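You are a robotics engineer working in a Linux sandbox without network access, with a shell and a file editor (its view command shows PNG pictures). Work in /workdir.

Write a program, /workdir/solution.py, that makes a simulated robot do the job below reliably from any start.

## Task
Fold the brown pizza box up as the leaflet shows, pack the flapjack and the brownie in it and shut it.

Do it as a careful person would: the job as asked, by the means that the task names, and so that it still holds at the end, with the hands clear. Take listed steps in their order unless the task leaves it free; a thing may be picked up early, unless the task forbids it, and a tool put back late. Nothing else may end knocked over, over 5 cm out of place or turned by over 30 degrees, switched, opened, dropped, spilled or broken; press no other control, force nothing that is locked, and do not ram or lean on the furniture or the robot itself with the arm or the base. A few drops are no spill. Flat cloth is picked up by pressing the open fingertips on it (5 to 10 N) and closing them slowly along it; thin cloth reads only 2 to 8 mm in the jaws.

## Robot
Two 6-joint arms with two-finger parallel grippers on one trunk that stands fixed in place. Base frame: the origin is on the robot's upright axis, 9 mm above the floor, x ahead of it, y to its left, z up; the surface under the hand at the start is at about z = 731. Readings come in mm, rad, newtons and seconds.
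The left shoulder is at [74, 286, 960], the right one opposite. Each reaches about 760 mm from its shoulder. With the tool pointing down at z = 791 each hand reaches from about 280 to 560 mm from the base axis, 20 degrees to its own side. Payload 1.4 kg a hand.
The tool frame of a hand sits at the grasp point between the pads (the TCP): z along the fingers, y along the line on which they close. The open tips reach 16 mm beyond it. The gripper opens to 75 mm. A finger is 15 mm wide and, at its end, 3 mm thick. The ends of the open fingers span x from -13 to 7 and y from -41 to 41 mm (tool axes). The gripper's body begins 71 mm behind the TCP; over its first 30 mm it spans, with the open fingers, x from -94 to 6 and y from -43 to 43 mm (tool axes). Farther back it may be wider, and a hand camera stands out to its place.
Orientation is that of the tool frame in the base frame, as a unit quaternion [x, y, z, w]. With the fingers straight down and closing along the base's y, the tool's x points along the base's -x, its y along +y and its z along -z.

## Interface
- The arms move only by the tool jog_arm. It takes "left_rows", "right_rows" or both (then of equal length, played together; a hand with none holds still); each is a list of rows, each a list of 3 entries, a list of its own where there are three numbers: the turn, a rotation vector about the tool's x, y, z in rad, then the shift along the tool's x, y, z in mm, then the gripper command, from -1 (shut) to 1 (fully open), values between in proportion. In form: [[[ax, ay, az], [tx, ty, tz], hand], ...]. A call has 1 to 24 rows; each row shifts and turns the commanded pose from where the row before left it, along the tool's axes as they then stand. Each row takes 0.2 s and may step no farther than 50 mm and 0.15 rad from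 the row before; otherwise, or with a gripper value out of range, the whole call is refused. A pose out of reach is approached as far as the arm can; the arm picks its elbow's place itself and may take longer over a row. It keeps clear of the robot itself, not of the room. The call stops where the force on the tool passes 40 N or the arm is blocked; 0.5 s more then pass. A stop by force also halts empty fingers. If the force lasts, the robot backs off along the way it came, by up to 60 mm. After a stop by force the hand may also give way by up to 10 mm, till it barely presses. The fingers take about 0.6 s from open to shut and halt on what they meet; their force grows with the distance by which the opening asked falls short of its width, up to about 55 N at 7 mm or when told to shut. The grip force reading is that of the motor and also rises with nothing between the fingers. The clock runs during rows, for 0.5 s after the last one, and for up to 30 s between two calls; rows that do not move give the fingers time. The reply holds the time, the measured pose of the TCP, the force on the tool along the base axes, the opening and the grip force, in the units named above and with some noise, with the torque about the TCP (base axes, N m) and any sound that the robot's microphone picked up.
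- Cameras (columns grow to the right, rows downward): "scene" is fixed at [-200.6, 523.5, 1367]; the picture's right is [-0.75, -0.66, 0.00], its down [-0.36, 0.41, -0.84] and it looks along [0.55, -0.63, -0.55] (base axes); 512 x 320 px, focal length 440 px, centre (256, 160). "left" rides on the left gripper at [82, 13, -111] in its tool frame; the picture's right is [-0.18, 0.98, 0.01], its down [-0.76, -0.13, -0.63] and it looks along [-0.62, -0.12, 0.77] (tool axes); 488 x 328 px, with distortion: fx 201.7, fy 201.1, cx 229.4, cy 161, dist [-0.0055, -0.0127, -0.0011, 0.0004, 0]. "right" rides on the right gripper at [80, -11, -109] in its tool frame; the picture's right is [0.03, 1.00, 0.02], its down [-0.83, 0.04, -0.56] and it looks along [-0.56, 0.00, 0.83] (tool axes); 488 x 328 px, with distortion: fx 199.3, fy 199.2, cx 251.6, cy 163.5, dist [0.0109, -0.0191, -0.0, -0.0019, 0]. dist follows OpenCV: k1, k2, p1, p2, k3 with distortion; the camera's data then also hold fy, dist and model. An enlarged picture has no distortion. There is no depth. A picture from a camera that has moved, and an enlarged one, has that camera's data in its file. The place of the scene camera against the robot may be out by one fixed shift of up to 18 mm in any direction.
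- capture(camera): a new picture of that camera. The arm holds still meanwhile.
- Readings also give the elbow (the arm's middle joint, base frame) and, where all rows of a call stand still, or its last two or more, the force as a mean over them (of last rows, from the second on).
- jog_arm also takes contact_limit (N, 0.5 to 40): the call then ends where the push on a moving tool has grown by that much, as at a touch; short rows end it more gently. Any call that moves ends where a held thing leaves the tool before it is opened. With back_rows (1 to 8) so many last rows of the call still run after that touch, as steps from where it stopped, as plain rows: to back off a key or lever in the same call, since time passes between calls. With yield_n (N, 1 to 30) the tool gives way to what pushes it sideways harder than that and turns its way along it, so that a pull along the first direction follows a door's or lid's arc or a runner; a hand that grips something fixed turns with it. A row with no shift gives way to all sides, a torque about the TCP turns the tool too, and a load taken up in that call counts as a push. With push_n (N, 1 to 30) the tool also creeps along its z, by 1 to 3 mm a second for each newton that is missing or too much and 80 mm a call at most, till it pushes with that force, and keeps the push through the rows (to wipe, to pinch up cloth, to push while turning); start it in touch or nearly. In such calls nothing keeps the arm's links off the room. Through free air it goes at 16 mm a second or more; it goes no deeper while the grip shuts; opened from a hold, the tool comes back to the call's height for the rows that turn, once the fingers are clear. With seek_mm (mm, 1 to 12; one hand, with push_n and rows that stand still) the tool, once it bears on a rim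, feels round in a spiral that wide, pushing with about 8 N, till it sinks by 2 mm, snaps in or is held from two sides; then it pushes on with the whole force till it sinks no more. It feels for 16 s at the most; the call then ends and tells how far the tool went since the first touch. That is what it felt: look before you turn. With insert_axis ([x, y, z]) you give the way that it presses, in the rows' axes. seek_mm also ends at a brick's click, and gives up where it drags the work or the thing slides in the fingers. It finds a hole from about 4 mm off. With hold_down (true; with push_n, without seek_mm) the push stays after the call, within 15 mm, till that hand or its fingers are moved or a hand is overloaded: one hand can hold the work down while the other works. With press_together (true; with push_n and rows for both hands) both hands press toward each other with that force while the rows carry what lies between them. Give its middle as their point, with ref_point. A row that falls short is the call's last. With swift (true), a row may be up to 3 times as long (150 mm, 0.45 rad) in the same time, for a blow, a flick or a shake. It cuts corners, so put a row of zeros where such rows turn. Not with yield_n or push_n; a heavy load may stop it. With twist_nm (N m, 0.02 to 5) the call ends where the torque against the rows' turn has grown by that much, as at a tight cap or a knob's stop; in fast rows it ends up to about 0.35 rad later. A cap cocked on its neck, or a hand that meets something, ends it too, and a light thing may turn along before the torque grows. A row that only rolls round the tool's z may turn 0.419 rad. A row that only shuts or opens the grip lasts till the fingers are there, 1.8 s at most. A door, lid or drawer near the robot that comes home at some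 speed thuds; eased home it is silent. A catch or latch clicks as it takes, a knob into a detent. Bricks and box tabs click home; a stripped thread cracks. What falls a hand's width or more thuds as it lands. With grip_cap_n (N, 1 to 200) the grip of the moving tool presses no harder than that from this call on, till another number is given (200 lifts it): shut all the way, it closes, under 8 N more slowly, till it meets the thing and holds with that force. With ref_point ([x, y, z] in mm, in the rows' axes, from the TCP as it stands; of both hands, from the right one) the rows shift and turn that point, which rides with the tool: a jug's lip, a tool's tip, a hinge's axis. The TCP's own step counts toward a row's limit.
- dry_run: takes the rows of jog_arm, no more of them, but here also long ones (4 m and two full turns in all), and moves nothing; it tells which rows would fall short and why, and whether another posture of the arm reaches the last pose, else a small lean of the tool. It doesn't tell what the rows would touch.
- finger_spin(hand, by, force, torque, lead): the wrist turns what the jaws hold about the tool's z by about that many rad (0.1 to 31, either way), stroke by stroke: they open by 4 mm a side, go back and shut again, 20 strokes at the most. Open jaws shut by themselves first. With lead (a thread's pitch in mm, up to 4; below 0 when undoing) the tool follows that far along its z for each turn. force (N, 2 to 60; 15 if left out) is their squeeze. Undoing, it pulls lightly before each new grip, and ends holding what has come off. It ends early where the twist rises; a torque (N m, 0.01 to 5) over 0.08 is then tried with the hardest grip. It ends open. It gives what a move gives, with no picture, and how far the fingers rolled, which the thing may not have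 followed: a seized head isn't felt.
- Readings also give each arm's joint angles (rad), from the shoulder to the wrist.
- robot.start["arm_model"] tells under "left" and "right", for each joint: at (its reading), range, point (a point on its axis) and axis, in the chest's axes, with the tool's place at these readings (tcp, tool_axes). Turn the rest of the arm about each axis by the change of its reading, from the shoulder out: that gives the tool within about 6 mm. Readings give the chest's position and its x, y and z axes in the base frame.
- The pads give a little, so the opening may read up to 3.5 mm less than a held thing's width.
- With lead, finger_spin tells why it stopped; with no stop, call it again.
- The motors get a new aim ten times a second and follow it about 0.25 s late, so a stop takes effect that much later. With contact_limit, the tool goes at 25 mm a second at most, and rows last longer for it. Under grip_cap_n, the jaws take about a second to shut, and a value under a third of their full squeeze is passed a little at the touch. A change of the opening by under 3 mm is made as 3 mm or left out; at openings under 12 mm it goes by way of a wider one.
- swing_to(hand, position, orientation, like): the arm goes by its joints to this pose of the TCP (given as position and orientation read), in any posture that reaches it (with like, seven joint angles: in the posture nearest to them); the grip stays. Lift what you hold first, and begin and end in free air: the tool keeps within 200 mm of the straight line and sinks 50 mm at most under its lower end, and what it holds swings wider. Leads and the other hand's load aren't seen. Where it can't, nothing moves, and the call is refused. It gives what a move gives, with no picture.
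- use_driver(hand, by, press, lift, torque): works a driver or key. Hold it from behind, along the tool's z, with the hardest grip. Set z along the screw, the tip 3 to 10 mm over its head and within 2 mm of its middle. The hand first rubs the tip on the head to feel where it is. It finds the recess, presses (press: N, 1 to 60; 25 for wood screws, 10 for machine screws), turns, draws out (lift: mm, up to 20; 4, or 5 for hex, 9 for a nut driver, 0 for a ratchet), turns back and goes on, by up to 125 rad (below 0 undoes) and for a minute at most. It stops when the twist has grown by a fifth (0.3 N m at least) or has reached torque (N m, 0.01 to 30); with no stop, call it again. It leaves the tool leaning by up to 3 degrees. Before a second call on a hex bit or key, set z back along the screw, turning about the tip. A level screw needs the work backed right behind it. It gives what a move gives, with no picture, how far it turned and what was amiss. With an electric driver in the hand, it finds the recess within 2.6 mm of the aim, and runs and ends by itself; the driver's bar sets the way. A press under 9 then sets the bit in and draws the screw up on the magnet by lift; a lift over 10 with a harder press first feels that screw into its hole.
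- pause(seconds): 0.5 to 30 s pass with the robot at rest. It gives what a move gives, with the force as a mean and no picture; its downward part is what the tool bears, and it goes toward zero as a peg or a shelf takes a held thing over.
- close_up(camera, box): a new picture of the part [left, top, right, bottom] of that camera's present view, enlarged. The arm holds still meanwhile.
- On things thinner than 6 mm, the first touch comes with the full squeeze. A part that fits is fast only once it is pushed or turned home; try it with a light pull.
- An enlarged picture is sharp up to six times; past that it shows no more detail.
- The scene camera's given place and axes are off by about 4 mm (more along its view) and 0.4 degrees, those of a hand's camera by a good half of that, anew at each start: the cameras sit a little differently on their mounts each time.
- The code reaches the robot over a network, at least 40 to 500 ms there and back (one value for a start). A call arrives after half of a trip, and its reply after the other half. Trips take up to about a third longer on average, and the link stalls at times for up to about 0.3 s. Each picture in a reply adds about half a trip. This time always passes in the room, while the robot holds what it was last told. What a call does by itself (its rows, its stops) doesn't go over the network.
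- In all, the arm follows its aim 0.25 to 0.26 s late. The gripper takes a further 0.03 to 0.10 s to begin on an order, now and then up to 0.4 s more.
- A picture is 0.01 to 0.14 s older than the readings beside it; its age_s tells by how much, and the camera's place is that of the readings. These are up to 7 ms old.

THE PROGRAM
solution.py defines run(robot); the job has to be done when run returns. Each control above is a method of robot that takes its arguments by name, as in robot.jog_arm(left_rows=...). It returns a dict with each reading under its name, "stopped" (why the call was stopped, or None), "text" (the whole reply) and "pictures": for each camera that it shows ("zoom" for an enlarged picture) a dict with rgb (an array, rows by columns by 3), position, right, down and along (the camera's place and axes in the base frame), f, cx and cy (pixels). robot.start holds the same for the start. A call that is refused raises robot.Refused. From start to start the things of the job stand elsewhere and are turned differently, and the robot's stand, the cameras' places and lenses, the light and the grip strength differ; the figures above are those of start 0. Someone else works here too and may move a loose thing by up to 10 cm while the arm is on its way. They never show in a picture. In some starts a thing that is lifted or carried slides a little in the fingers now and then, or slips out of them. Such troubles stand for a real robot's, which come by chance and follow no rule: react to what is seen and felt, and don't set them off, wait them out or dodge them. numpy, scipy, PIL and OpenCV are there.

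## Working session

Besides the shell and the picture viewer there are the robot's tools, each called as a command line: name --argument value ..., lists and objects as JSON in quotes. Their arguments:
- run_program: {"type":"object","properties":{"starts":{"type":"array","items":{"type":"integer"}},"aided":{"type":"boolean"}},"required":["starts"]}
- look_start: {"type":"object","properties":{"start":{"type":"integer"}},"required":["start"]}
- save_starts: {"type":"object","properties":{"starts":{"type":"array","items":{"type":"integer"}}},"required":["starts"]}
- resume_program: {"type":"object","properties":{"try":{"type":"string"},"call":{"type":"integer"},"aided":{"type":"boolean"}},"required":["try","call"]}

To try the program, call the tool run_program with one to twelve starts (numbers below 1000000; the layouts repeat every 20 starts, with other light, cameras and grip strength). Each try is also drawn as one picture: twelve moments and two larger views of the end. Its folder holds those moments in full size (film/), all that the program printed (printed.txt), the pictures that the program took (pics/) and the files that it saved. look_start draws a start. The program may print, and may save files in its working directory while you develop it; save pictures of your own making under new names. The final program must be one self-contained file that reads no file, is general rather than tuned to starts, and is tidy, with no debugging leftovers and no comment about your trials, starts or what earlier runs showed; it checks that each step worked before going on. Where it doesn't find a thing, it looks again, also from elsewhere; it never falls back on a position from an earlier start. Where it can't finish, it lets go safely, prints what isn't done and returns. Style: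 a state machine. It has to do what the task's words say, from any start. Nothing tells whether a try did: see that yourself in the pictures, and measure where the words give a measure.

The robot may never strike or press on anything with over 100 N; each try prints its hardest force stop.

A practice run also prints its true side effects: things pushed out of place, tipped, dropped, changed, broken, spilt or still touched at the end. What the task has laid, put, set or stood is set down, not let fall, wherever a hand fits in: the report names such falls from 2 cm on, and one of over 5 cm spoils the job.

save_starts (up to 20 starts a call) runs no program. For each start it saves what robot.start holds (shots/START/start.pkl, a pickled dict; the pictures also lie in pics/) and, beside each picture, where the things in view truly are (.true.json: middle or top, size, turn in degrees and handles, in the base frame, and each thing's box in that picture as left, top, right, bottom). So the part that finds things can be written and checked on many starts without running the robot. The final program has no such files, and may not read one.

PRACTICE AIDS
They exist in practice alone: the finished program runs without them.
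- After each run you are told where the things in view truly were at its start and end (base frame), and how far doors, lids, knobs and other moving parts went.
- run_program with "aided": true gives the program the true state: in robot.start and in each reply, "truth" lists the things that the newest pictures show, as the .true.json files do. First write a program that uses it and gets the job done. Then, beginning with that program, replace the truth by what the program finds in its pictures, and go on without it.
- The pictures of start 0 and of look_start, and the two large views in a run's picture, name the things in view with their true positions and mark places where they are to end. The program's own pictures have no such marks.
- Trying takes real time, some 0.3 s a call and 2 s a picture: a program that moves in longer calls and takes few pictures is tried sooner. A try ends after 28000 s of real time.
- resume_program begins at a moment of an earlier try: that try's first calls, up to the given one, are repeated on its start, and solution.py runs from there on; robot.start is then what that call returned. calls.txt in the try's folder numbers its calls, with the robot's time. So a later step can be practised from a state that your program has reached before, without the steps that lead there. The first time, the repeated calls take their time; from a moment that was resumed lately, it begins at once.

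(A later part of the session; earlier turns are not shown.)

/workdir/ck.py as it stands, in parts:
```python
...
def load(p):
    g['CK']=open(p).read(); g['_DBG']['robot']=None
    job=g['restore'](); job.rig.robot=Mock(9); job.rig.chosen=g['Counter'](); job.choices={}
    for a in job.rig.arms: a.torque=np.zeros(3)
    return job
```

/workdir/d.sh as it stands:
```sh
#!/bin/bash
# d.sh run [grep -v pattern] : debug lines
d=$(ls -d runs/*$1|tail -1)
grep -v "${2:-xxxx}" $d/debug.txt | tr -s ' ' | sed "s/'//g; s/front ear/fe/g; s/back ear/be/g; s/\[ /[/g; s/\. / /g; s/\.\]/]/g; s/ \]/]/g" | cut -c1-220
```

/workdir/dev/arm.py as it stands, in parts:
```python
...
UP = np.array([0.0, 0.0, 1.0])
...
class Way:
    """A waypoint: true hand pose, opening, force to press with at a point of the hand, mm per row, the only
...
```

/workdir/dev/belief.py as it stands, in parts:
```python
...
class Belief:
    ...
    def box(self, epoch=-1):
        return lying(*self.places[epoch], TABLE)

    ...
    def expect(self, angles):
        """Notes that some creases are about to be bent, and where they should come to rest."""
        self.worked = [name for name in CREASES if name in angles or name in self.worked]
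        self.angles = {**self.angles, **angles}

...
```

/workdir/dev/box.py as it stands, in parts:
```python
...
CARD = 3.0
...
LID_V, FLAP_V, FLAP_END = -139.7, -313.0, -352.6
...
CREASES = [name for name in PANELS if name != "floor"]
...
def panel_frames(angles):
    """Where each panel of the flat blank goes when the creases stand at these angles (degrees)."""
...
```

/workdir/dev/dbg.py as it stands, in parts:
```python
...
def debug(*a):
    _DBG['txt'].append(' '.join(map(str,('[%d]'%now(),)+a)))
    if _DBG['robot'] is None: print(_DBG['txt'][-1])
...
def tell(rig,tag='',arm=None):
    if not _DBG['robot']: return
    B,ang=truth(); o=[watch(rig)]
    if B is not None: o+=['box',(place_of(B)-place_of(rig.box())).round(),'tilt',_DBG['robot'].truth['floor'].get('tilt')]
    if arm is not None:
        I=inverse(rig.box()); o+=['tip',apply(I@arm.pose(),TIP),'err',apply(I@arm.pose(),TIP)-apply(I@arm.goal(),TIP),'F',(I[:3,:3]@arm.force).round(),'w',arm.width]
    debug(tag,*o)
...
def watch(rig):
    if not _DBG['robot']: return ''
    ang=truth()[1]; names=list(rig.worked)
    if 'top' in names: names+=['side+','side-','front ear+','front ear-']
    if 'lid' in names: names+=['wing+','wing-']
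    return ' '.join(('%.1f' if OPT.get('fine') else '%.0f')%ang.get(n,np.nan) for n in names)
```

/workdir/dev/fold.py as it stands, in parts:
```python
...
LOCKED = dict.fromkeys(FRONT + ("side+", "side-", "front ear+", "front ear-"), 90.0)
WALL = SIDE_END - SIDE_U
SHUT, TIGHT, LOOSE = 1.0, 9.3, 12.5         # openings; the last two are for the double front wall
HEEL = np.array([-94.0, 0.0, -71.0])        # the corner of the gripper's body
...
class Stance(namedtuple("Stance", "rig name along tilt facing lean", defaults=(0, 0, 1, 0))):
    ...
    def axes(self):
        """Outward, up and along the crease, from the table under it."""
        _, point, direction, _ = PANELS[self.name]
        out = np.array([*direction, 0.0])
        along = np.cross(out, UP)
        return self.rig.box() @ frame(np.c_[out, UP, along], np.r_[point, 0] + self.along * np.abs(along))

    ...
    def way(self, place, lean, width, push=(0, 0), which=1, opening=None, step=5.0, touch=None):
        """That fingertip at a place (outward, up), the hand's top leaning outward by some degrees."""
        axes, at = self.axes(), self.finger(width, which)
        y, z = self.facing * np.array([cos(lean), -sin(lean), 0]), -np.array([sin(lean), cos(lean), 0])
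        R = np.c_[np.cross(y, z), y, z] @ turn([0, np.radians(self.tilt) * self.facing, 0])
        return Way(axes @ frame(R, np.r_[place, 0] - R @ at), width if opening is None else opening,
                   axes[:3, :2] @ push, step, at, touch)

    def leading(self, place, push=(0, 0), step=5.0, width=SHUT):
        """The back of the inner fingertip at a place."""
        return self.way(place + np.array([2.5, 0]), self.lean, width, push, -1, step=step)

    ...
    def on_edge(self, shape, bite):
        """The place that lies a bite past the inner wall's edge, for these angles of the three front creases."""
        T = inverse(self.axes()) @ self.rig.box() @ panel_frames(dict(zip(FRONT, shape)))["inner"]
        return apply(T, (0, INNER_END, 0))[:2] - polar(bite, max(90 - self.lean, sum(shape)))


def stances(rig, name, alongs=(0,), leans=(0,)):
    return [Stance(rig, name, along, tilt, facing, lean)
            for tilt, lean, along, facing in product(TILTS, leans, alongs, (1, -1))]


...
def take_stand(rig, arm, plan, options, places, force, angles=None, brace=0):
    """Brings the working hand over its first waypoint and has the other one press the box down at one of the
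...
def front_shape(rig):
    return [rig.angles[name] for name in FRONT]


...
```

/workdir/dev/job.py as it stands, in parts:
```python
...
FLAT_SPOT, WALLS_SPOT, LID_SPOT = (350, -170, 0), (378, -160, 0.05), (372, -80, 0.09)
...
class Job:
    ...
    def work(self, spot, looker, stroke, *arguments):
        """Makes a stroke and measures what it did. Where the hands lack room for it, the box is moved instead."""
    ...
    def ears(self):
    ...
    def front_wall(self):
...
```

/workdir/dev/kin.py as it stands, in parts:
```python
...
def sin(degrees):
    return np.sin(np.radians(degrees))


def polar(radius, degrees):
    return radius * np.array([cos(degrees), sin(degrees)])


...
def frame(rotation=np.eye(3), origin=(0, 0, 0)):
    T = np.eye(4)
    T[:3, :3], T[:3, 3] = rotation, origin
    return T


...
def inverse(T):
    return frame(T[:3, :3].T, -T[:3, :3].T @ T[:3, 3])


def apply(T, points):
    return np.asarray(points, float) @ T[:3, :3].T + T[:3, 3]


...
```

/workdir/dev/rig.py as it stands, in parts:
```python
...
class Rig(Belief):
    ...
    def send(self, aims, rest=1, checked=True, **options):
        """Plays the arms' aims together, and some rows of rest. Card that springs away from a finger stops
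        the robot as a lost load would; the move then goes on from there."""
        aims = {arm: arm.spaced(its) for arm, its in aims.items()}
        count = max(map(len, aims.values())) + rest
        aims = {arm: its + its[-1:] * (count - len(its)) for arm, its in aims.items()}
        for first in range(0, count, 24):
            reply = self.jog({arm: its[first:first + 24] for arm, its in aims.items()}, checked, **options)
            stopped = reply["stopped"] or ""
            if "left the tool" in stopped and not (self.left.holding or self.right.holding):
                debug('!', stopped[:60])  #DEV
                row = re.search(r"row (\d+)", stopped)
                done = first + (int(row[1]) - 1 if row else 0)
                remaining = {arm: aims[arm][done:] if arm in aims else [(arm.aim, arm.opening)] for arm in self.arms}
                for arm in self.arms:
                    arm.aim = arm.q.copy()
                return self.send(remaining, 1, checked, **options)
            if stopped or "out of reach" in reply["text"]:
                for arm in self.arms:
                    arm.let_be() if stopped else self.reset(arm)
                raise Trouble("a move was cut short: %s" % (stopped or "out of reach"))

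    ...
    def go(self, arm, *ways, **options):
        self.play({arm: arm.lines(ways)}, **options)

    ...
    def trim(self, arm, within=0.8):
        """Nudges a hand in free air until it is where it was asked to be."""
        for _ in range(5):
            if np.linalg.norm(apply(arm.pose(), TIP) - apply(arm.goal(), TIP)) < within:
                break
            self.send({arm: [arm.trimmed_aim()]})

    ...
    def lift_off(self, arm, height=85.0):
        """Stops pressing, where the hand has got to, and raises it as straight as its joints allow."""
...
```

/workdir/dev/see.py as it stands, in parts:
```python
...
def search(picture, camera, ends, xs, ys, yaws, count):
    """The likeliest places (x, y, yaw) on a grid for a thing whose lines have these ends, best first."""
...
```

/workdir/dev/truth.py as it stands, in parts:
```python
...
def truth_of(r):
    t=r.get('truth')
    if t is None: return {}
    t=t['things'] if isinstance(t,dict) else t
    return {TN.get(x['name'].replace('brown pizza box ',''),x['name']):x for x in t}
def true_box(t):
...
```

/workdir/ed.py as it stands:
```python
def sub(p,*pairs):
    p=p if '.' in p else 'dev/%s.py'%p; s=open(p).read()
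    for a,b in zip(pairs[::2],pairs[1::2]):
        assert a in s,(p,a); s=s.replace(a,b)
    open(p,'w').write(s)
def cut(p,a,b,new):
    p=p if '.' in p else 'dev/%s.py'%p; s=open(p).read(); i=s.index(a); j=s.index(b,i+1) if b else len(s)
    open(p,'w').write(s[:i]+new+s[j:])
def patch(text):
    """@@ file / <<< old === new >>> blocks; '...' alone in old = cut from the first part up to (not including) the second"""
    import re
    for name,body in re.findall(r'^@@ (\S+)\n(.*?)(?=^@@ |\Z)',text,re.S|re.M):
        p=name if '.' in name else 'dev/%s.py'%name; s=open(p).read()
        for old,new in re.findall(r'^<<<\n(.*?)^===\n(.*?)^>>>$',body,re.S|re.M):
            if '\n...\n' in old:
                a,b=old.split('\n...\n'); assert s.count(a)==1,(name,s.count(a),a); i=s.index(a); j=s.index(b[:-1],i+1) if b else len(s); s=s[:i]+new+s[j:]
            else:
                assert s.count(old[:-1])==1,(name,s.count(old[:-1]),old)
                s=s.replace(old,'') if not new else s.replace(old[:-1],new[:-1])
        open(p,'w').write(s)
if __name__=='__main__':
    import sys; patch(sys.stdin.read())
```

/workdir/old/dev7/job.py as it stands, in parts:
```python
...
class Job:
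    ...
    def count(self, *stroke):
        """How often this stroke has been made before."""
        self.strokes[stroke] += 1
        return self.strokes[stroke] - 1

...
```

```bash
cd /workdir && cat > /tmp/ear.py <<'E'
import sys,pickle; sys.path.insert(0,'dev')
from truth import *
from scipy.spatial.transform import Rotation as Ro
np.set_printoptions(precision=0,suppress=True,linewidth=200)
L=pickle.load(open('runs/%s/log.pkl'%sys.argv[1],'rb')); a,b=int(sys.argv[2]),int(sys.argv[3]); side=sys.argv[4]; names=sys.argv[5].split(','); base=int(sys.argv[6]) if len(sys.argv)>6 else 0
B=None
f=lambda v:' '.join('%.0f'%x for x in v)
for i in range(max(a-60,base),b+1):
    n,k,r=L[i-base]; t=truth_of(r)
    if 'floor' in t: B=true_box(t)[0]
    if i<a or n!='jog_arm' or side+'_rows' not in k: continue
    T=frame(Ro.from_quat(r[side+'_orientation']).as_matrix(),r[side+'_position'])
    print(i,len(k[side+'_rows']),'tip',f(apply(inverse(B)@T,(0,0,16))),'|',' '.join('%.0f'%t[n]['now'] if n in t else '?' for n in names),'| F',f(B[:3,:3].T@r[side+'_wrist_force']),'w %.0f'%r[side+'_gripper_width'],'box',f(B[:2,3]) if 'floor' in t else '',r.get('heard') or '')
E
python3 /tmp/ear.py 069_start33 1248 1268 right "lid,flap"; python3 /tmp/ear.py 069_start33 1279 1300 right "lid,flap"; for s in 20 22 25 29; do ./d.sh 069_start$s "follow\|look\|reset\|lens" | cut -c1-110 | sed -n '/== back_wall/,/== pack/p' | grep -v "==\|bar" | head -9; echo; done
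```

```text
1250 21 tip -1 -348 83 | 0 64 | F -5 6 0 w 0 box 380 -43 
1257 8 tip -4 -348 7 | -0 64 | F 1 -0 2 w 0 box 380 -43 
1259 2 tip -3 -348 6 | -0 64 | F -5 5 4 w 0 box 380 -43 
1261 2 tip -1 -350 7 | -0 64 | F -6 7 3 w 0 box 380 -43 
1263 24 tip 0 -238 152 | -0 64 | F 6 -5 -0 w 0 box 380 -43 
1265 3 tip 2 -224 160 | -0 ? | F 6 -4 0 w 0 box 380 -43 
1267 23 tip -2 -346 81 | -0 64 | F -1 0 -4 w 0 box 380 -43 
1281 15 tip -2 -348 83 | 0 64 | F -5 7 2 w 0 box 379 -43 
1288 8 tip -3 -349 8 | -0 64 | F 1 0 2 w 0 box 379 -43 
1290 2 tip -4 -347 5 | -0 64 | F -3 7 3 w 0 box 379 -43 
1292 2 tip -1 -348 8 | -0 64 | F -4 6 2 w 0 box 379 -43 
1294 2 tip -1 -348 8 | -0 64 | F -4 6 3 w 0 box 379 -43 
1296 24 tip -1 -235 157 | ? 64 | F 5 -6 -1 w 0 box 379 -43 
1298 3 tip 1 -221 166 | -0 ? | F 4 -5 0 w 0 box 379 -43 
1300 23 tip -1 -346 82 | -0 64 | F 0 1 -3 w 0 box 379 -43 
[1671] ! choose ((back, 0, 10, -1, 46), ((0, 12), 90, 0, -1)) 0.4
[1684] lid 0 -0 99 nan
[1698] seen [331 -81 4] front 45(51) top 5(16) inner 91(76) back 1(-0) lid -2(0) side+ 74(82)
[1698] ! choose ((back, 0, 20, -1, 54), ((0, 12), 115, 0, -1)) 0.8
[1711] lid 11 50 nan nan
[1725] seen [331 -80 5] top 5(16) inner 91(76) back -4(-0) lid 24(19) flap 55(60) side+ 74(82)
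[1725] ! choose ((back, 0, 20, -1, 54), ((0, 12), 90, 30, -1)) 1.5
[1781] seen [331 -80 5] top 5(16) inner 91(76) back 39(41) lid 22(20) flap 61(59)

[1949] ! choose ((back, 0, 10, -1, 46), ((0, 12), 65, 0, -1)) 0.6
[1974] lid 0 -0 95 95
[1988] seen [349 -87 5] top 76(89) inner 105(91) back -1(0) lid 2(-0) fe+ 95(90)
[1988] ! choose ((back, 0, 20, -1, 54), ((0, 12), 40, 0, -1)) 1.0
[2009] lid 0 -0 nan 95
[2023] seen [349 -87 5] top 78(89) inner 105(91) back -1(0) lid 2(-0) flap 60(58) fe+ 95(90)
[2023] ! choose ((back, 0, 20, -1, 46), ((0, 12), 90, 15, -1)) 1.3
[2048] lid 0 -0 nan 95
[2062] seen [348 -87 5] top 75(89) inner 105(91) back -1(0) lid 2(-0)

[2489] ! choose ((back, 0, 20, -1, 46), ((0, 12), 115, 0, -1)) 0.9
[2506] lid 10 49 nan nan
[2520] seen [349 -59 8] front 42(47) top 39(17) inner 54(74) back -1(-0) lid 19(18) flap 51(58)
[2520] ! choose ((back, 0, 20, -1, 54), ((0, 40), 90, 15, -1)) 1.3
[2578] seen [348 -59 8] top 39(17) inner 51(74) back 42(42) lid 18(18)

[1409] ! choose ((back, 0, 0, -1, 46), ((0, 12), 90, 0, -1)) 0.2
[1426] lid 0 -0 nan 99
[1440] seen [371 -43 -4] front 78(89) top 102(88) inner 84(92) back 1(0) lid -2(-0) fe- 77(90)
[1440] ! choose ((back, 0, 10, -1, 54), ((0, 12), 115, 0, -1)) 0.4
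[1457] lid 0 -0 96 nan
[1469] seen [371 -42 -4] front 73(89) top 102(88) inner 84(92) back 1(0) lid -2(-0) fe- 76(90)
[1469] ! choose ((back, 0, 10, -1, 46), ((0, 12), 65, 0, 1)) 0.5
[1488] lid 0 -0 96 nan
[1502] seen [370 -42 -4] front 78(89) top 102(88) inner 84(92) back 1(0) lid -2(-0) fe- 72(90)
```

```bash
cd /workdir && python3 ed.py <<'E'
@@ fold
<<<
def lid_end(rig, radius
...
def raise_back
===
def lid_end(rig):
    """Where the flap's crease is, from the back wall's foot."""
    return polar(WALL, rig.angles["back"]) + polar(LID_V - FLAP_V, rig.angles["back"] + rig.angles["lid"])


def lift_lid(rig):
    """Takes the flat lid by its flap and swings it up, so that its end stays off the table."""
    arm, begin, flap = rig.right, max(rig.angles["back"] + rig.angles["lid"], 0), rig.angles["flap"]

    def on_flap(stance, slope, radius=18, gap=0):
        frames = panel_frames({"back": slope / 6, "lid": 5 * slope / 6, "flap": flap})
        place = apply(inverse(stance.axes()) @ rig.box() @ frames["flap"], (0, FLAP_V - radius, -gap))
        return stance.way(place[:2], 90 - slope - flap, CARD + 2 * gap, opening=SHUT + 2 * gap, step=8)

    def plan(stance):
        return [on_flap(stance, begin, 95, 14), on_flap(stance, begin, gap=14), on_flap(stance, 62), on_flap(stance, 20, 60, 14)]

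    stance = take_stand(rig, arm, plan, stances(rig, "back", (0, 25, -25)), [(0, 12)], 10)
    rig.expect({"lid": 20, "back": 0})
    rig.go(arm, on_flap(stance, begin, 55, 14), grip_cap_n=200)
    rig.trim(arm, 2)
    rig.go(arm, on_flap(stance, begin, gap=14), on_flap(stance, begin), rest=3)
    rig.go(arm, *[on_flap(stance, slope) for slope in np.linspace(begin, 62, 7)])
    debug("lid", watch(rig))  #DEV
    rig.go(arm, *[on_flap(stance, slope) for slope in (48, 34, 20)], on_flap(stance, 20, gap=14), rest=2)
    rig.go(arm, on_flap(stance, 20, 60, 14))
    rig.lift_off(rig.left)


>>>
E
for s in 20 21 22 23 24 25 29 32 33 35 36 39; do grep -v "follow\|look\|reset" runs/069_start$s/debug.txt | grep -B1 "TROUBLE a move\|TROUBLE the box\|TROUBLE the hands" | sed "s/np.float64//g; s/'//g; s/a move was cut short: //; s/the force on the tool passed its limit//; s/(the readings.*measured one//; s/<genexpr>, //" | grep -v "^--\|== pack\|pack_bar\| bar " | cut -c1-170 | sed "s/^/$s /"; done
```

```text
21 [81] ! choose  [(side+, 0, 0, 1, 0)] 0.0
21 [112] ! TROUBLE stopped in row 9 (right hand):  at 40 N  [sides, stands, pry, work, pry_up, go, play, send]
21 [1470] grip  box [ 8.  1. -0.] tilt 0 tip [ -5.9 229.1  15.1] err [ 1.9 -0.4 -0.6] F [ 1.  0. -1.] w 50.5
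22 [806] ! stopped in row 12 (right hand): the held thing left the tool
22 [810] ! TROUBLE stopped in row 2 (right hand):  at 45 N  [front_wall, pry, work, pry_up, go, play, send]
22 [2302] upright -0 35 66 95 95 box [22. 53. 20.] tilt 0 tip [ 102.2 -164.3   99.9] err [ 97.4 -91.1  28.7] F [ -1. -29.  14.] w 75.0
22 [2304] ! TROUBLE stopped in row 4 (right hand):  at 49 N  [shut, work, shut_lid, go, play, send]
23 [1522] ! choose  None 17.0
23 [1522] ! TROUBLE the hands have no room to work [lid_edges, stands, work, bend_over, take_stand, choose_both, settle]
23 [1697] ! choose  ((back, 0, 20, -1, 46), ((0, 12), 140, 15, -1)) 3.5
23 [1710] ! TROUBLE stopped in row 20 (left hand):  at 40 N  [back_wall, work, lift_lid, go, play, send]
24 [1515] ! choose  ((back, 0, 20, -1, 46), ((0, 12), 90, 15, -1)) 3.3
24 [1534] ! TROUBLE stopped in row 20 (left hand):  at 40 N  [back_wall, work, lift_lid, go, play, send]
29 [1779] ! choose  ((front, 0, 0, 1, 38), (back, 0, 10, -1, 58)) 0.4
29 [1802] ! TROUBLE stopped in row 14 (right hand):  at 41 N  [shut, work, shut_lid, go, play, send]
32 [260] ! choose  ((side-, -55, 0, -1, 12), ((25, 60), 90, 30, -1)) 0.9
32 [281] ! TROUBLE stopped in row 3 (right hand):  at 42 N  [sides, stands, work, bend_over, go, play, send]
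32 [709] pry inner 0.92 13/66/8/0 0.43 1.03 13/64/0/-5 | 14/45/4/-2 0.60 rest 14
32 [740] ! TROUBLE stopped in row 13 (right hand):  at 45 N  [front_wall, pry, work, pry_up, go, play, send]
32 [1775] seen [406. -42.  25.] front 74(89) inner 85(91) back 118(-0) lid 55(3) flap 105(67) back ear+ 99(82) wing+ 77(92) side- 88(89) front ear- 101(90) back ear- 85(63) 
32 [1775] ! TROUBLE the box has been moved [shut, work, shut_lid, approach]
36 [524] ! choose  [(inner, 0, -10, 1, 0)] 2.4
36 [547] ! TROUBLE stopped in row 12 (right hand):  at 42 N  [front_wall, pry, work, pry_up, go, play, send]
36 [1495] ! choose  ((back, 0, 40, -1, 46), ((0, 12), 180, 38, -1)) 3.3
36 [1516] ! TROUBLE stopped in row 20 (left hand):  at 51 N  [back_wall, work, lift_lid, go, play, send]
36 [1570] ! choose  None 17.0
36 [1585] ! choose  None 17.0
36 [1600] ! choose  None 17.0
36 [1615] ! choose  None 17.0
36 [1630] ! choose  None 17.0
36 [1645] ! choose  None 17.0
39 [451] ! choose  [(side-, 0, 0, 1, 0)] 0.0
39 [480] ! TROUBLE stopped in row 7 (right hand):  at 40 N  [sides, stands, pry, work, pry_up, go, play, send]
39 [494] ! choose  ((side-, -55, -10, -1, 12), ((25, 60), 115, 15, -1)) 1.0
39 [511] ! TROUBLE stopped in row 3 (right hand):  at 40 N  [sides, stands, work, bend_over, go, play, send]
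39 [1447] seen [371. -41.   8.] front 72(89) top 96(86) inner 85(93) front ear+ 79(90) back ear+ 83(81) front ear- 79(90)
39 [1447] ! TROUBLE the box has been moved [lid_edges, stands, work, bend_over, take_stand, approach]
```

```bash
cd /workdir && cat > /tmp/ff.py <<'E'
import sys,pickle,numpy as np
L=pickle.load(open('runs/%s/log.pkl'%sys.argv[1],'rb')); c=int(sys.argv[2]); n=int(sys.argv[3]); base=int(sys.argv[4]) if len(sys.argv)>4 else 0
f=lambda v,p=0:' '.join('%.*f'%(p,x) for x in v)
I=[i for i in range(c-base+1) if L[i][0]=='jog_arm'][-n:]
for i in I:
    _,k,r=L[i]; print(i+base,[s[0]+str(len(k[s])) for s in k if 'rows' in s],*['%s p %s F %s q %s w%.0f |'%(s[0],f(r[s+'_position']),f(r[s+'_wrist_force']),f(np.delete(r[s+'_joint angles'],2),1),r[s+'_gripper_width']) for s in('left','right') if abs(r[s+'_position'][2])<930 or s+'_rows' in k])
E
python3 /tmp/ff.py 069_start23 1710 3; python3 /tmp/ff.py 069_start24 1534 2; echo; python3 /tmp/ff.py 069_start21 112 4; python3 /tmp/ff.py 069_start36 547 3;  python3 /tmp/ff.py 069_start39 480 3; echo;  python3 /tmp/ff.py 069_start32 281 3; python3 /tmp/ff.py 069_start39 511 3
```

```text
1706 ['l16'] l p 315 -82 769 F 2 -1 17 q 1.0 0.9 1.4 0.7 1.7 0.4 w50 | r p 341 -460 842 F -4 8 2 q -0.8 0.8 1.6 1.2 0.8 -0.9 w0 |
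1708 ['r8'] l p 315 -82 769 F 2 -2 19 q 1.0 0.9 1.4 0.7 1.7 0.4 w50 | r p 340 -458 768 F 0 1 3 q -0.8 0.9 1.6 1.0 0.8 -0.9 w0 |
1710 ['r24'] l p 316 -84 771 F 0 -1 3 q 1.0 0.9 1.4 0.7 1.7 0.4 w50 | r p 336 -392 879 F -2 4 0 q -0.7 0.5 1.8 1.1 0.8 -0.7 w0 |
1532 ['r2'] l p 352 -82 765 F -2 1 19 q 0.9 0.9 1.3 0.6 1.4 -0.5 w50 | r p 396 -441 768 F -1 -0 -3 q -0.7 1.0 1.4 1.1 0.8 -0.7 w0 |
1534 ['r24'] l p 353 -83 769 F 0 1 4 q 0.9 0.9 1.3 0.6 1.4 -0.5 w50 | r p 387 -371 884 F -4 4 -1 q -0.5 0.6 1.7 1.1 0.8 -0.5 w0 |

106 ['r5'] r p 448 -111 755 F 4 2 24 q 0.3 0.8 1.6 0.6 1.6 1.5 w51 |
108 ['r4'] r p 445 -112 757 F 4 3 24 q 0.3 0.7 1.8 0.5 1.6 1.5 w51 |
110 ['r4'] r p 441 -114 759 F 4 3 25 q 0.3 0.7 1.9 0.3 1.6 1.5 w51 |
112 ['r9'] r p 435 -117 767 F 1 -0 4 q 0.3 0.6 2.3 -0.3 1.5 1.5 w35 |
543 ['r4'] r p 365 -36 752 F 2 4 22 q 0.6 0.8 1.7 0.5 1.5 0.6 w51 |
545 ['r4'] r p 366 -39 754 F 1 4 25 q 0.6 0.7 1.8 0.4 1.4 0.6 w51 |
547 ['r12'] r p 369 -40 766 F -1 -1 5 q 0.4 0.7 2.0 0.1 1.0 0.5 w38 |
476 ['r4'] r p 265 -177 774 F -7 0 30 q 0.6 0.6 2.1 0.8 1.4 -1.1 w51 |
478 ['r9'] r p 275 -173 782 F -5 -0 30 q 0.5 0.8 1.7 1.2 1.3 -1.2 w44 |
480 ['r19'] r p 261 -178 780 F -3 -2 3 q 0.6 0.6 2.0 1.0 1.3 -1.1 w46 |

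277 ['r2'] l p 381 -87 753 F 1 2 22 q 0.8 0.9 1.5 0.4 1.2 -0.7 w50 | r p 253 -218 763 F 4 -1 -4 q 0.2 0.1 2.8 0.1 1.5 1.7 w45 |
279 ['r2'] l p 381 -87 753 F 0 1 21 q 0.8 0.9 1.5 0.4 1.2 -0.7 w50 | r p 251 -220 763 F 4 0 -4 q 0.1 0.1 2.8 0.1 1.5 1.7 w45 |
281 ['r3'] l p 385 -90 757 F 0 1 3 q 0.8 0.9 1.5 0.4 1.2 -0.7 w50 | r p 245 -220 755 F -0 -1 3 q 0.1 0.1 2.8 0.0 1.5 1.7 w45 |
507 ['r8'] l p 385 -104 762 F 1 -0 21 q 0.9 1.1 1.0 0.8 1.5 -0.2 w50 | r p 246 -225 767 F 0 1 3 q -0.0 0.1 2.8 0.1 1.4 1.5 w44 |
509 ['r2'] l p 385 -104 762 F 0 -0 22 q 0.9 1.1 1.0 0.8 1.5 -0.2 w50 | r p 253 -225 770 F -0 1 -4 q -0.0 0.1 2.8 0.1 1.3 1.5 w44 |
511 ['r3'] l p 387 -104 766 F -0 2 4 q 0.9 1.1 1.0 0.8 1.5 -0.2 w50 | r p 251 -225 765 F -1 -1 4 q -0.0 0.2 2.8 0.1 1.3 1.5 w44 |
```

```bash
cd /workdir && python3 ed.py <<'E'
@@ fold
<<<
stance.lean, width, (0, -2 * (low < 2))))
===
stance.lean, width, (0, -2 * (low < 2)), step=1.5))
>>>
E
cat > /tmp/lk.sh <<'E'
./d.sh $1 "follow\|look\|reset\|lens\|==\|place\|stopped" | sed -n "/^\[$2\]/,/^\[$3\]/p" | sed 's/ box \[.*tilt [0-9.]*//; s/ err \[[^]]*\]//; s/! choose //; s/seen \[[^]]*\]/seen/' | cut -c1-${4:-120}
E
bash /tmp/lk.sh 069_start24 584 1092 | head -40
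```

```text
[584] [(side+, 0, 0, 1, -2)] 0.0
[609] straight side+ 92
[620] seen top 40(23) inner 3(15) side+ 81(81) be- 75(75)
[620] [(side+, 0, 0, -1, -2)] 0.0
[653] seen top 38(23) inner 4(15) side+ 81(81)
[653] ((front, -55, 0, 1, 24), ((0, -125), -90, 0, 1)) 0.3
[694] pinched 90 52 117 nan 88 90 90 tip [-54.3 86.2 28.3] F [-4 7 7] w 12.9
[702] F 6 90 51 120 88 88 90 90 tip [-56.3 87.2 24.4] F [-7 6 10] w 12.5
[704] F 13 90 52 120 88 88 90 90 tip [-56.7 87 23.2] F [-5 4 17] w 12.5
[706] F 20 90 65 108 88 88 90 90 tip [-57.4 86.6 21.3] F [-3 2 23] w 12.9
[710] F 20 90 71 109 88 88 90 90 tip [-56.9 87.4 20.6] F [-3 1 23] w 9.5
[712] ! sound click, click
[712] F 26 90 88 92 89 89 90 90 tip [-59.1 89.1 15.1] F [-2 0 28] w 13.7
[730] seen front 80(89) top 57(87) inner 96(92) side+ 86(89) fe+ 83(90) side- 92(89)
[730] ((front, -45, 0, 1, 24), ((0, -125), -90, 15, 1)) 0.9
[749] pinched 90 83 96 nan 89 90 90 tip [-45.5 89.6 12.1] F [-4 7 2] w 12.2
[755] F 6 90 83 96 89 89 90 90 tip [-49.5 84.3 21.7] F [-7 4 11] w 12.2
[757] F 13 90 83 96 89 89 90 90 tip [-50.1 84.4 20.4] F [-5 3 17] w 12.2
[759] F 20 90 90 91 89 89 90 90 tip [-50.4 84.8 18.4] F [-3 0 23] w 12.5
[761] F 20 90 90 91 89 89 90 90 tip [-50.9 85.1 18] F [-2 -1 23] w 9.9
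[763] F 26 90 89 90 89 89 90 90 tip [-52.3 86.9 14.7] F [-1 0 28] w 13.7
[765] F 26 89 90 90 89 89 90 90 tip [-52.9 86.5 14.3] F [-4 1 28] w 9.9
[767] F 31 90 90 90 89 89 90 90 tip [-52.8 87.3 13] F [-1 -0 31] w 14.1
[769] F 31 89 91 90 89 89 90 90 tip [-52.7 86.7 13] F [-1 -1 32] w 10.3
[785] seen front 90(89) top -24(89) inner -10(90) fe+ 84(90)
[785] ((front, -55, 7, 1, 24), ((0, -125), -65, 15, 1)) 1.4
[818] pinched 89 86 93 nan 89 90 90 tip [-59.6 90.9 13.5] F [-4 7 2] w 12.5
[824] F 6 89 86 93 89 89 90 90 tip [-61.2 86.4 21.9] F [-7 4 11] w 12.5
[826] F 13 90 86 93 89 89 90 90 tip [-61.4 86.2 21.1] F [-5 3 18] w 12.5
[828] F 20 90 89 91 89 89 90 90 tip [-62.7 87.1 18.9] F [-1 -1 23] w 12.5
[830] F 20 90 90 90 89 89 90 90 tip [-62.7 87.2 18.8] F [0 -2 23] w 9.9
[832] F 26 90 90 90 89 89 90 90 tip [-64.2 89.6 14.8] F [-2 1 28] w 14.1
[834] F 26 90 90 90 89 89 90 90 tip [-64.5 88.9 14.8] F [-3 0 28] w 10.3
[836] F 31 90 90 90 89 89 90 90 tip [-64.7 89.4 13.8] F [-2 1 32] w 13.3
[838] F 31 90 91 90 89 89 90 90 tip [-64.7 89 13.9] F [-3 1 32] w 9.5
[854] seen front 92(89) top -25(89) inner -12(90)
[854] ((front, -45, 7, 1, 24), ((-25, -45), -65, 30, -1)) 1.9
[885] pinched 89 88 91 89 89 90 90 tip [-49.6 90.8 11.6] F [-4 7 1] w 12.9
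[891] F 6 89 88 91 89 89 90 90 tip [-50.9 86 21.7] F [-6 3 11] w 12.9
[893] F 13 89 88 91 89 89 90 90 tip [-50.9 85.8 20.5] F [-2 -0 17] w 12.9
```

```bash
cd /workdir && for s in 20 21 22 23 24 25 29 32 33 35 36 39; do echo -n "$s: "; sed -n '/== front_wall/,/== lid_edges/p' runs/069_start$s/debug.txt | python3 -c "
import sys,re
o=[]
for l in sys.stdin:
    if 'sound' in l: o.append('*'+l.split('sound')[1].strip()+'*')
    elif 'pinched' in l: o.append('P('+' '.join(l.split()[2:5])+')')
    elif ' straight ' in l: o.append('st'+l.split()[2][-1])
    elif ' pry ' in l: o.append('pry')
    elif ' seen ' in l and re.search(r' inner -?\d+\(',l) and ' front ' in l:
        m=dict((a,c) for a,b,c in re.findall(r'(front|top|inner) (-?\d+)\((-?\d+)\)',l)); o.append(l.split()[0]+'/'.join(m.values()))
    if ''.join(o).count('click')>=2 and o[-1][0]=='[': break
print(' '.join(o))"; done
```

```text
20: pry pry [645]48/3/42 P(90 38 124) [778]52/39/73 P(90 -5 120) [891]52/16/76 [974]46/16/76 [1047]46/16/76 [1124]46/16/76 [1197]47/16/76 P(91 -3 121) [1308]52/16/76 pry
21: pry [539]11 pry [643]50/3/42 P(90 38 124) [764]52/38/74 st+ P(88 -3 117) [901]52/15/74 st+ P(90 51 122) *click, click* [1018]89/88/91
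22: pry [922]51/2/39 [960]1/39 P(90 35 124) *click, click* [1047]89/89/90
23: pry [743]53/14/27 st+ P(90 42 122) *click, click* [922]89/84/95
24: pry [583]54/23/15 st+ P(90 52 117) *click, click* [730]89/87/92
25: pry pry [759]13/2/27 [820]51/4/40 P(90 36 124) [945]52/38/73 P(90 -8 123) [1040]52/17/75 [1111]50/17/75 st+ [1149]17/75 st- st+ [1288]48/17/75 pry pry pry pry [1430]17/75
29: pry pry [732]52/6/36 [776]6/36 P(90 33 125) *click, click* [865]89/88/91
32: pry [659]11 pry pry [805]50/2/44 P(90 43 123) *click, click* [932]89/88/91
33: pry pry [780]49/6/42 P(90 30 125) *click, click* [909]89/89/90
35: pry [522]10 pry [610]16/1/22 [669]53/9/35 st+ [733]9/35 P(90 51 122) *click, click* [818]89/86/93
36: pry [624]52/12/32 st+ [655]51/11/32 [688]50/11/32 P(90 42 123) *click, click* [771]89/88/91
39: pry pry [936]49/4/45 st+ st- [1007]3/45 [1042]46/3/45 P(90 37 124) *click, click* [1131]89/86/93
```

```bash
cd /workdir && bash /tmp/lk.sh 069_start20 646 778 100 | tail -11; bash /tmp/lk.sh 069_start21 644 764 100 | tail -10 | cut -d' ' -f2-; bash /tmp/lk.sh 069_start25 821 945 100 | tail -9 | head -7| cut -d' ' -f2-; echo; bash /tmp/lk.sh 069_start33 781 909 100 | tail -9 | cut -d' ' -f2-
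```

```text
[685] ((front, -55, 0, 1, 24), ((0, -125), -90, 0, 1)) 0.3
[738] pinched 90 38 124 nan 87 90 90 tip [-53.2 86.3 28.3] F [-3 5 7] w 14.4
[748] F 6 90 50 121 88 88 90 90 tip [-57.6 86.6 26.2] F [-8 6 11] w 12.8
[750] F 13 90 50 121 88 88 90 90 tip [-58.7 85.7 25] F [-4 3 17] w 12.8
[752] F 20 90 53 118 88 88 90 90 tip [-59.4 87 23] F [-1 1 23] w 12.8
[754] F 20 90 56 120 88 88 90 90 tip [-59.2 86.7 23.2] F [-2 1 23] w 10.1
[756] F 26 89 72 100 88 88 90 90 tip [-61 86.6 19.5] F [-0 -0 27] w 13.1
[758] F 26 89 71 102 88 88 90 90 tip [-61.3 86.7 19.3] F [-0 -1 28] w 12.1
[760] F 31 89 71 102 88 88 90 90 tip [-62.4 88.1 16.2] F [-2 0 31] w 12.1
[762] F 31 89 71 103 88 88 90 90 tip [-62.4 88.1 16.2] F [-2 0 31] w 11.9
[778] seen front 54(52) top 8(39) inner 102(73)
pinched 90 38 124 nan 87 90 90 tip [-43.3 86.1 29.1] F [-3 5 6] w 14.1
F 6 90 48 122 88 88 90 90 tip [-46.4 85.8 27] F [-3 2 10] w 12.9
F 13 90 48 121 88 88 90 90 tip [-45.9 86.2 25.9] F [1 -0 16] w 12.9
F 20 90 50 120 88 88 90 90 tip [-47.5 85.7 24.2] F [-2 2 23] w 12.9
F 20 90 58 118 88 88 90 90 tip [-49.1 85.8 23.2] F [-2 2 23] w 10.2
F 26 90 69 107 88 88 90 90 tip [-51.1 88 17.8] F [-1 1 28] w 14.1
F 26 90 70 106 88 88 90 90 tip [-50.6 87.3 18.2] F [1 -1 28] w 10.6
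F 31 90 70 107 88 88 90 90 tip [-51.4 87.4 16.9] F [4 -2 32] w 13.6
F 31 90 70 106 88 88 90 90 tip [-51.4 87 16.9] F [4 -3 32] w 10.8
seen front 51(52) top 40(38) inner 69(74) fe+ 93(86)
F 6 90 47 122 88 88 90 90 tip [-47.8 87.5 27.4] F [-8 7 10] w 13.2
F 13 90 48 121 88 88 90 90 tip [-48.5 87.1 26.4] F [-7 6 17] w 13.2
F 20 90 58 113 88 88 90 90 tip [-48.4 87.1 25] F [-4 3 24] w 13.1
F 20 90 63 116 88 88 90 90 tip [-48.3 87 24.5] F [-2 1 23] w 9.5
F 26 90 69 108 88 88 90 90 tip [-49.8 88 21.5] F [0 0 28] w 13.4
F 26 90 70 107 88 88 90 90 tip [-50.2 87.8 20.4] F [-3 1 28] w 10.4
F 31 90 69 108 88 88 90 90 tip [-50.7 89.3 18.5] F [3 -2 31] w 13.4

F 13 90 44 123 87 87 90 90 tip [-60.1 87.2 30.7] F [3 -1 17] w 13.0
F 20 90 45 122 87 88 90 90 tip [-61.7 88.2 28.7] F [1 1 23] w 13.0
F 20 90 50 122 88 88 90 90 tip [-61.1 88.8 28.8] F [0 1 23] w 10.8
F 26 90 71 102 88 88 90 90 tip [-63.9 89.7 22.3] F [-1 2 28] w 12.5
F 26 89 71 102 88 88 90 90 tip [-64.2 90.5 22.1] F [-1 2 28] w 11.2
F 31 90 70 108 88 88 90 90 tip [-64.7 91.8 19.7] F [2 -1 31] w 12.8
F 31 90 71 110 88 88 90 90 tip [-65.3 91 18.9] F [-1 0 34] w 8.8
! sound click, click
seen front 92(89) top 57(89) inner 114(90) fe+ 84(90) side- 91(89) fe- 85(90)
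```

```bash
cd /workdir
./d.sh 069_start20 "look\|reset\|lens\|==\|place" | sed -n '/^\[685\]/,/pinched/p' | grep follow | sed 's/follow //' | awk 'NR%2==0' | cut -c1-90; echo; ./d.sh 069_start20 "look\|reset\|lens\|==\|place" | sed -n '/^\[778\] seen/,/pinched/p' | grep "follow\|pinch" | sed 's/follow //' | cut -c1-90 | tail -9; echo;  ./d.sh 069_start20 "look\|reset\|lens\|==\|place" | sed -n '/^\[891\] seen/,/^\[974\]/p' | grep "follow\|seen" | sed 's/follow //' | cut -c1-90 | awk 'NR%2==1' | tail -9
```

```text
[708] 1 [2.1 0.5 -0.1] [-0.3 -3.6 -0.7] [-0 -0] 71 5 53 nan 78 86 85
[712] 3 [1.9 0 -0.2] [0.9 -0.9 -0.7] [-0 -0] 85 9 70 nan 78 89 88
[716] 5 [2.7 0.3 -0.4] [10.5 -0.3 -0.7] [0.1 -0] 91 11 86 nan 79 92 92
[720] 5 [4.8 0.1 -0.5] [4.7 -0.8 0.4] [0.1 -0] 89 11 97 nan 80 90 89
[724] 6 [6.4 0 -0.3] [7.1 -5 0.9] [0.1 0.1] 89 13 107 nan 82 90 90
[728] 7 [7.7 0 -0.2] [10.1 -9.6 1.2] [0.2 0.4] 90 17 113 nan 83 90 90
[732] 7 [9.4 0 0.1] [7.1 -8 1.2] [0.2 0.5] 90 19 118 nan 84 90 90
[736] 7 [10.6 0 0.3] [3.4 -6.6 1.2] [0.2 0.5] 90 24 120 nan 86 90 90

[837] 4 [15.6 -5 0.9] [4.9 -8.4 1.9] [0.2 0.1] 84 40 72 nan 83 118 88
[839] 5 [16.2 -5 1] [5.6 -12 2.9] [0.2 0.1] 84 40 73 nan 84 117 88
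[841] 5 [17 -5 1.3] [4.4 -12 4] [0.2 0.1] 84 40 73 nan 84 116 88
[843] 5 [17.7 -5 1.7] [3.9 -11.9 4.4] [0.2 0.2] 83 40 74 nan 84 116 88
[845] 5 [18.3 -5 2] [3.3 -12.1 4.5] [0.2 0.2] 83 40 74 nan 84 115 88
[847] 5 [18.9 -5 2] [3 -12.2 4.6] [0.2 0.2] 83 40 74 nan 84 114 88
[849] 5 [19.5 -5 2] [2.4 -12.3 4.7] [0.2 0.2] 83 40 74 nan 84 114 88
[851] 6 [20 -5 2] [4.6 -18.2 5.2] [0.4 0.4] 85 20 96 nan 84 112 89
[853] pinched 90 -5 120 nan 84 110 90 box [5 4 1] tilt 0 tip [-45 82.6 44] err [-0.1 -5.2 

[930] 3 [8.6 -5 -0.5] [5.1 -5.6 0] [0.1 -0] 91 22 86 nan 84 122 92
[934] 4 [10 -5 -0.5] [7.4 -7.3 0.3] [0.1 -0] 90 23 86 nan 84 121 92
[938] 4 [11.8 -5 -0.4] [6.8 -7.2 0.5] [0.1 -0] 91 24 86 nan 84 120 92
[942] 4 [13.6 -5 -0.3] [6 -7.2 0.4] [0.1 -0] 91 24 87 nan 84 119 92
[946] 4 [15.1 -5 -0.2] [5.3 -7 1.1] [0.1 -0] 90 24 88 nan 84 117 92
[950] 5 [16.5 -5 0] [5.2 -9.3 1.7] [0.1 -0] 90 24 89 nan 84 116 92
[954] 6 [17.8 -5 0.4] [4 -13 3.7] [0.1 -0] 90 24 91 nan 84 113 91
[958] 6 [19.4 -5 1.1] [3.1 -13 3.9] [0.2 0] 90 24 92 nan 84 112 90
[974] seen [358 -62 -1] front 44(46) top 40(16) inner 53(76)
```

```bash
cd /workdir && python3 ed.py <<'E'
@@ fold
<<<
def heeled(stance):
...
def stand_before_front
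===
def heeled(stance, lean=0, opening=LOOSE, force=0):
    """Both walls held loosely near one end, the hand tilted so that its heel lies on their ridge. Leaning into
    the box, it draws the inner wall's foot toward the front wall."""
    pose = stance._replace(tilt=27).way((2.5 - 36 * sin(lean), 15), lean, LOOSE).pose
    return Way(pose, opening, -force * UP, 3, HEEL, on_box=True)


>>>
<<<
def roll_and_lock(rig):
===
def unroll_front(rig):
    """Sweeps a tightly curled front flat again: rolled in as it is, it would drag the ears along."""
    arm, stance = rig.left, stand_before_front(rig)
    inside = min(stance.on_edge(front_shape(rig), 0)[0], 0) - 30
    rig.expect({"front": 12, "top": 10, "inner": 22})
    rig.go(arm, stance.leading((110, 110), step=14), stance.leading((inside, 100), step=14), stance.leading((inside, 42), step=10))
    rig.go(arm, *[stance.leading(*way) for way in (((10, 36), (2, 0)), ((45, 28), (3, -1)), ((72, 18), (3, -4)), ((84, 4), (1, -8)))])
    debug("unrolled", watch(rig))  #DEV
    rig.go(arm, stance.leading((84, 30)))
    rig.lift_off(arm)
    rig.lift_off(rig.right)


def roll_and_lock(rig):
>>>
<<<
(1, -5 * (sum(begin[1:]) > 70), -2), (20, 2.5, 2), (3, 0.5, 0))
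===
(1, 0, -2), (20, 2.5, 2), (3, 0.5, 0))
>>>
<<<
        for force, opening in ((6, LOOSE)
...
        rig.go(arm, heeled(stance), holding
===
        rig.go(arm, heeled(stance, -3, force=13))
        for force, grip in product((21, 27, 32), ((-3, LOOSE), (-8, LOOSE), (-4, TIGHT), (0, LOOSE))):
            if rig.heard.count("click") < 2:
                rig.go(arm, heeled(stance, *grip, force), rest=4)
                tell(rig, 'F %d %s' % (force, grip[0]), arm)  #DEV
>>>
<<<
    rig.lift_off(arm, 115)
===
    if "click" in rig.heard:
        rig.lock(LOCKED)
    rig.lift_off(arm, 115)
>>>
<<<
        rig.heard, holding = "", stance.way((2.5, 15), 0, LOOSE, step=3)
===
        holding = stance.way((2.5, 15), 0, LOOSE, step=3)
>>>
<<<
    rig.expect({"front": 58, "top": 33, "inner": 65})
===
    rig.heard = ""
    rig.expect({"front": 52, "top": 33, "inner": 70})
>>>
@@ belief
<<<
        self.angles, self.worked = dict.fromkeys(CREASES, 0.0), []
===
        self.angles, self.worked, self.locked = dict.fromkeys(CREASES, 0.0), [], {}
>>>
<<<
    def predict(self
===
    def lock(self, angles):
        """Notes that some creases can't move any more."""
        self.angles, self.worked, self.locked = {**self.angles, **angles}, [], angles

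    def predict(self
>>>
@@ job
<<<
        if rig.angles["front"] > 80 and sum(front_shape(rig)) > 250:
...
        for name in ("side+", "side-"):
===
        if rig.angles["front"] > 72 and sum(front_shape(rig)) > 230:
            rig.lock(LOCKED)
            return True
        if sum(front_shape(rig)[1:]) > 80:
            self.work(LID_SPOT, rig.left, unroll_front)
            return False
        if not (self.ears() and self.front_wall()):
            return False
>>>
<<<
        if rig.angles["front"] > 45:
===
        if rig.angles["front"] > 38:
>>>
E
sed -n '/^def find_shape/,/^def /p' dev/see.py; cat dev/pack.py; sed -n '/^BAR/p' dev/see.py; grep -n "^def " dev/see.py | tr '\n' ' '
```

```text
def find_shape(views, angles, worked):
    """The creases' angles that fit the views best. Those that were worked on may stand anyhow, the other bent
    ones near where they stood. Many shapes are kept as long as panels farther out are unknown."""
    def cost(shape):
        change = [(shape[name] - angles[name]) / (50 if name in worked else 15) for name in CREASES]
        return 0.03 * np.square(change).sum() - shape_match(views, shape, set(PANELS) - set(carried_by(unknown)))

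    shapes, unknown = [angles], [name for name in CREASES if name in worked]
    for name in unknown + [name for name in CREASES if name in worked or angles[name]]:
        step = np.degrees(2 / min(depth_of(name), 80))
        tried = np.arange(-25, 125, step) if unknown else shapes[0][name] + np.arange(-24, 25, 1.2)
        unknown = unknown[1:]
        shapes = sorted(({**shape, name: angle} for shape in shapes for angle in tried), key=cost)
        shapes = shapes[:30 if set(unknown) & set(carried_by([name])) else 1]
    return shapes[0]


def edge_maps(picture):
from look import *  #DEV

SLOTS = (33.0, -33.0)       # where the bars' middles go, across the box
SOFT_GRIP = 4.0


def find_bars(rig):
    """Frames of the top faces of both bars."""
    arm, board, bars = rig.left, rig.things["board"], []

    def resting(x, y, yaw):
        on_board = block_gap(np.array([[x, y, TABLE]]), board) < 0
        return lying(x, y, yaw, TABLE + BAR[2] + (BOARD if on_board else CARD))

    box, middle = rig.box()[:2, 3], board.pose[:2, 3]
    spots = [middle, box + (0, 20), (box + middle) / 2] + [middle + polar(120, way) for way in (0, 180, 90, -90)]
    for picture in overviews(rig, arm, spots, 300):
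        camera = arm.pose() @ arm.lens
        x, y, _ = apply(arm.pose(), arm.lens[:3, 3] + 300 * SIGHT)
        record(rig, picture, camera, x, y, board, kind='bars')  #DEV
        places = search(picture, camera, BAR_RIM + (TABLE + 27) * UP, x + np.arange(-140, 141, 4.0),
                        y + np.arange(-160, 161, 4.0), np.radians(np.arange(0, 180, 4.0)), 16)
        for top, score in sorted((fit_bar(picture, camera, resting(*place)) for place in places), key=lambda fit: -fit[1]):
            apart = all(np.abs(apply(inverse(bar), top[:3, 3])[:2] / BAR[:2]).max() > 0.8 for bar in bars)
            if score > 0.62 and apart:
                debug('bar', top[:3, 3], round(score, 2), bar_error(rig, top))  #DEV
                bars.append(top)
        if len(bars) >= 2:
            return bars[:2]
    raise Trouble("%s not to be seen" % ("one bar is" if bars else "the bars are"))


def lies_in(rig, bar, slot):
    u, v, _ = np.abs(apply(inverse(rig.box()) @ bar, BAR_CORNERS) - (slot, -2, 0)).max(0)
    return u < BAR[1] / 2 + 8 and v < BAR[0] / 2 + 9


def bar_way(bar, end, tilt, lift=0.0, opening=None, step=14):
    """The fingertips on both sides of a bar's middle, a little above its foot."""
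    R = turn([0, 0, end * np.pi]) @ turn([0, np.radians(tilt), 0]) @ DOWNWARD
    return Way(bar @ frame(R, (lift + 6 - BAR[2]) * UP - R @ (TIP - [3, 0, 0])), opening, step=step,
               touch=("board", "cloth"))


def pack_bar(rig, slot, bar):
    """Takes a bar gently by its sides and sets it down in the box."""
    arm = rig.left

    def goal(turned):
        return rig.box() @ lying(slot, -2, (turned + 0.5) * np.pi, CARD + BAR[2])

    def over(top, end, tilt, opening=None):
        return bar_way(top, end, tilt, TABLE + 94 - top[2, 3], opening)

    def plan(option):
        tilt, end, turned = option
        tops = (bar, blend(bar, goal(turned), 0.5), goal(turned))
        return [over(top, end, tilt, 62) for top in tops] + [bar_way(top, end, tilt, 0, 62) for top in tops[::2]]

    def set_down(top):
        rig.go(arm, over(top, end, tilt), bar_way(top, end, tilt, 12))
        rig.trim(arm, 1.5)
        rig.go(arm, bar_way(top, end, tilt, -1.5, step=3))
        arm.holding = False
        rig.go(arm, bar_way(top, end, tilt, -1.5, 62, 50), rest=4)
        rig.lift_off(arm)

    tilt, end, turned = rig.choose(arm, plan, list(product((0, 12, -12, 24, -24), (0, 1), (0, 1))))
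    rig.hover(arm, bar_way(bar, end, tilt, 0, FULL_OPEN), 80)
    picture = take_picture(rig, arm)
    record(rig, picture, arm.pose() @ arm.lens, bar, kind='bar')  #DEV
    bar, score = fit_bar(picture, arm.pose() @ arm.lens, bar)
    debug('near bar', round(score, 2), bar_error(rig, bar))  #DEV
    if score < 0.5:
        raise Trouble("the bar is no longer there")
    rig.go(arm, bar_way(bar, end, tilt, 22, 68))
    rig.trim(arm, 1.5)
    rig.go(arm, bar_way(bar, end, tilt, 0, step=4))
    rig.trim(arm, 1.5)
    rig.go(arm, bar_way(bar, end, tilt, 0, 0, 50), rest=5, grip_cap_n=SOFT_GRIP)
    tell(rig, 'grip', arm)  #DEV
    if abs(arm.width - BAR[1]) > 7:
        raise Trouble("the fingers have missed the bar")
    arm.holding = True
    try:
        rig.go(arm, bar_way(bar, end, tilt, 8, step=4), over(bar, end, tilt))
        set_down(goal(turned))
    except Trouble:
        rig.wait(2)
        if abs(arm.width - BAR[1]) < 7:
            rig.lift_off(arm, 72)
            set_down(bar)
        raise
    finally:
        arm.holding = False
BAR = np.array([125.0, 52.0, 20.0])
BAR_CORNERS = np.array([[1, 1, 0], [-1, 1, 0], [-1, -1, 0], [1, -1, 0]]) * BAR / 2
BAR_RIM = np.array([[a + (b - a) * k / 5, a + (b - a) * (k + 1) / 5]
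14:def box_lines(): 36:def hidden(points, eye, frames): 48:def visible_lines(angles, eye, panels=PANELS, flat=8): 68:def folded(lines, angles): 75:def prepare(picture): 88:def line_responses(picture, ends, dark, widths, reach): 117:def fit_lines(picture, dark, place, prior, rounds=3): 179:def fit_box(picture, hand, lens, prior, angles, worked): 196:def line_marks(picture): 204:def shape_match(views, angles, panels): 217:def find_shape(views, angles, worked): 234:def edge_maps(picture): 243:def search(picture, camera, ends, xs, ys, yaws, count): 265:def top_view(picture, image, camera, plane, xs, ys): 271:def redness(picture, against=GREEN): 278:def speckle(picture): 293:def fit_bar(picture, camera, top): 
```

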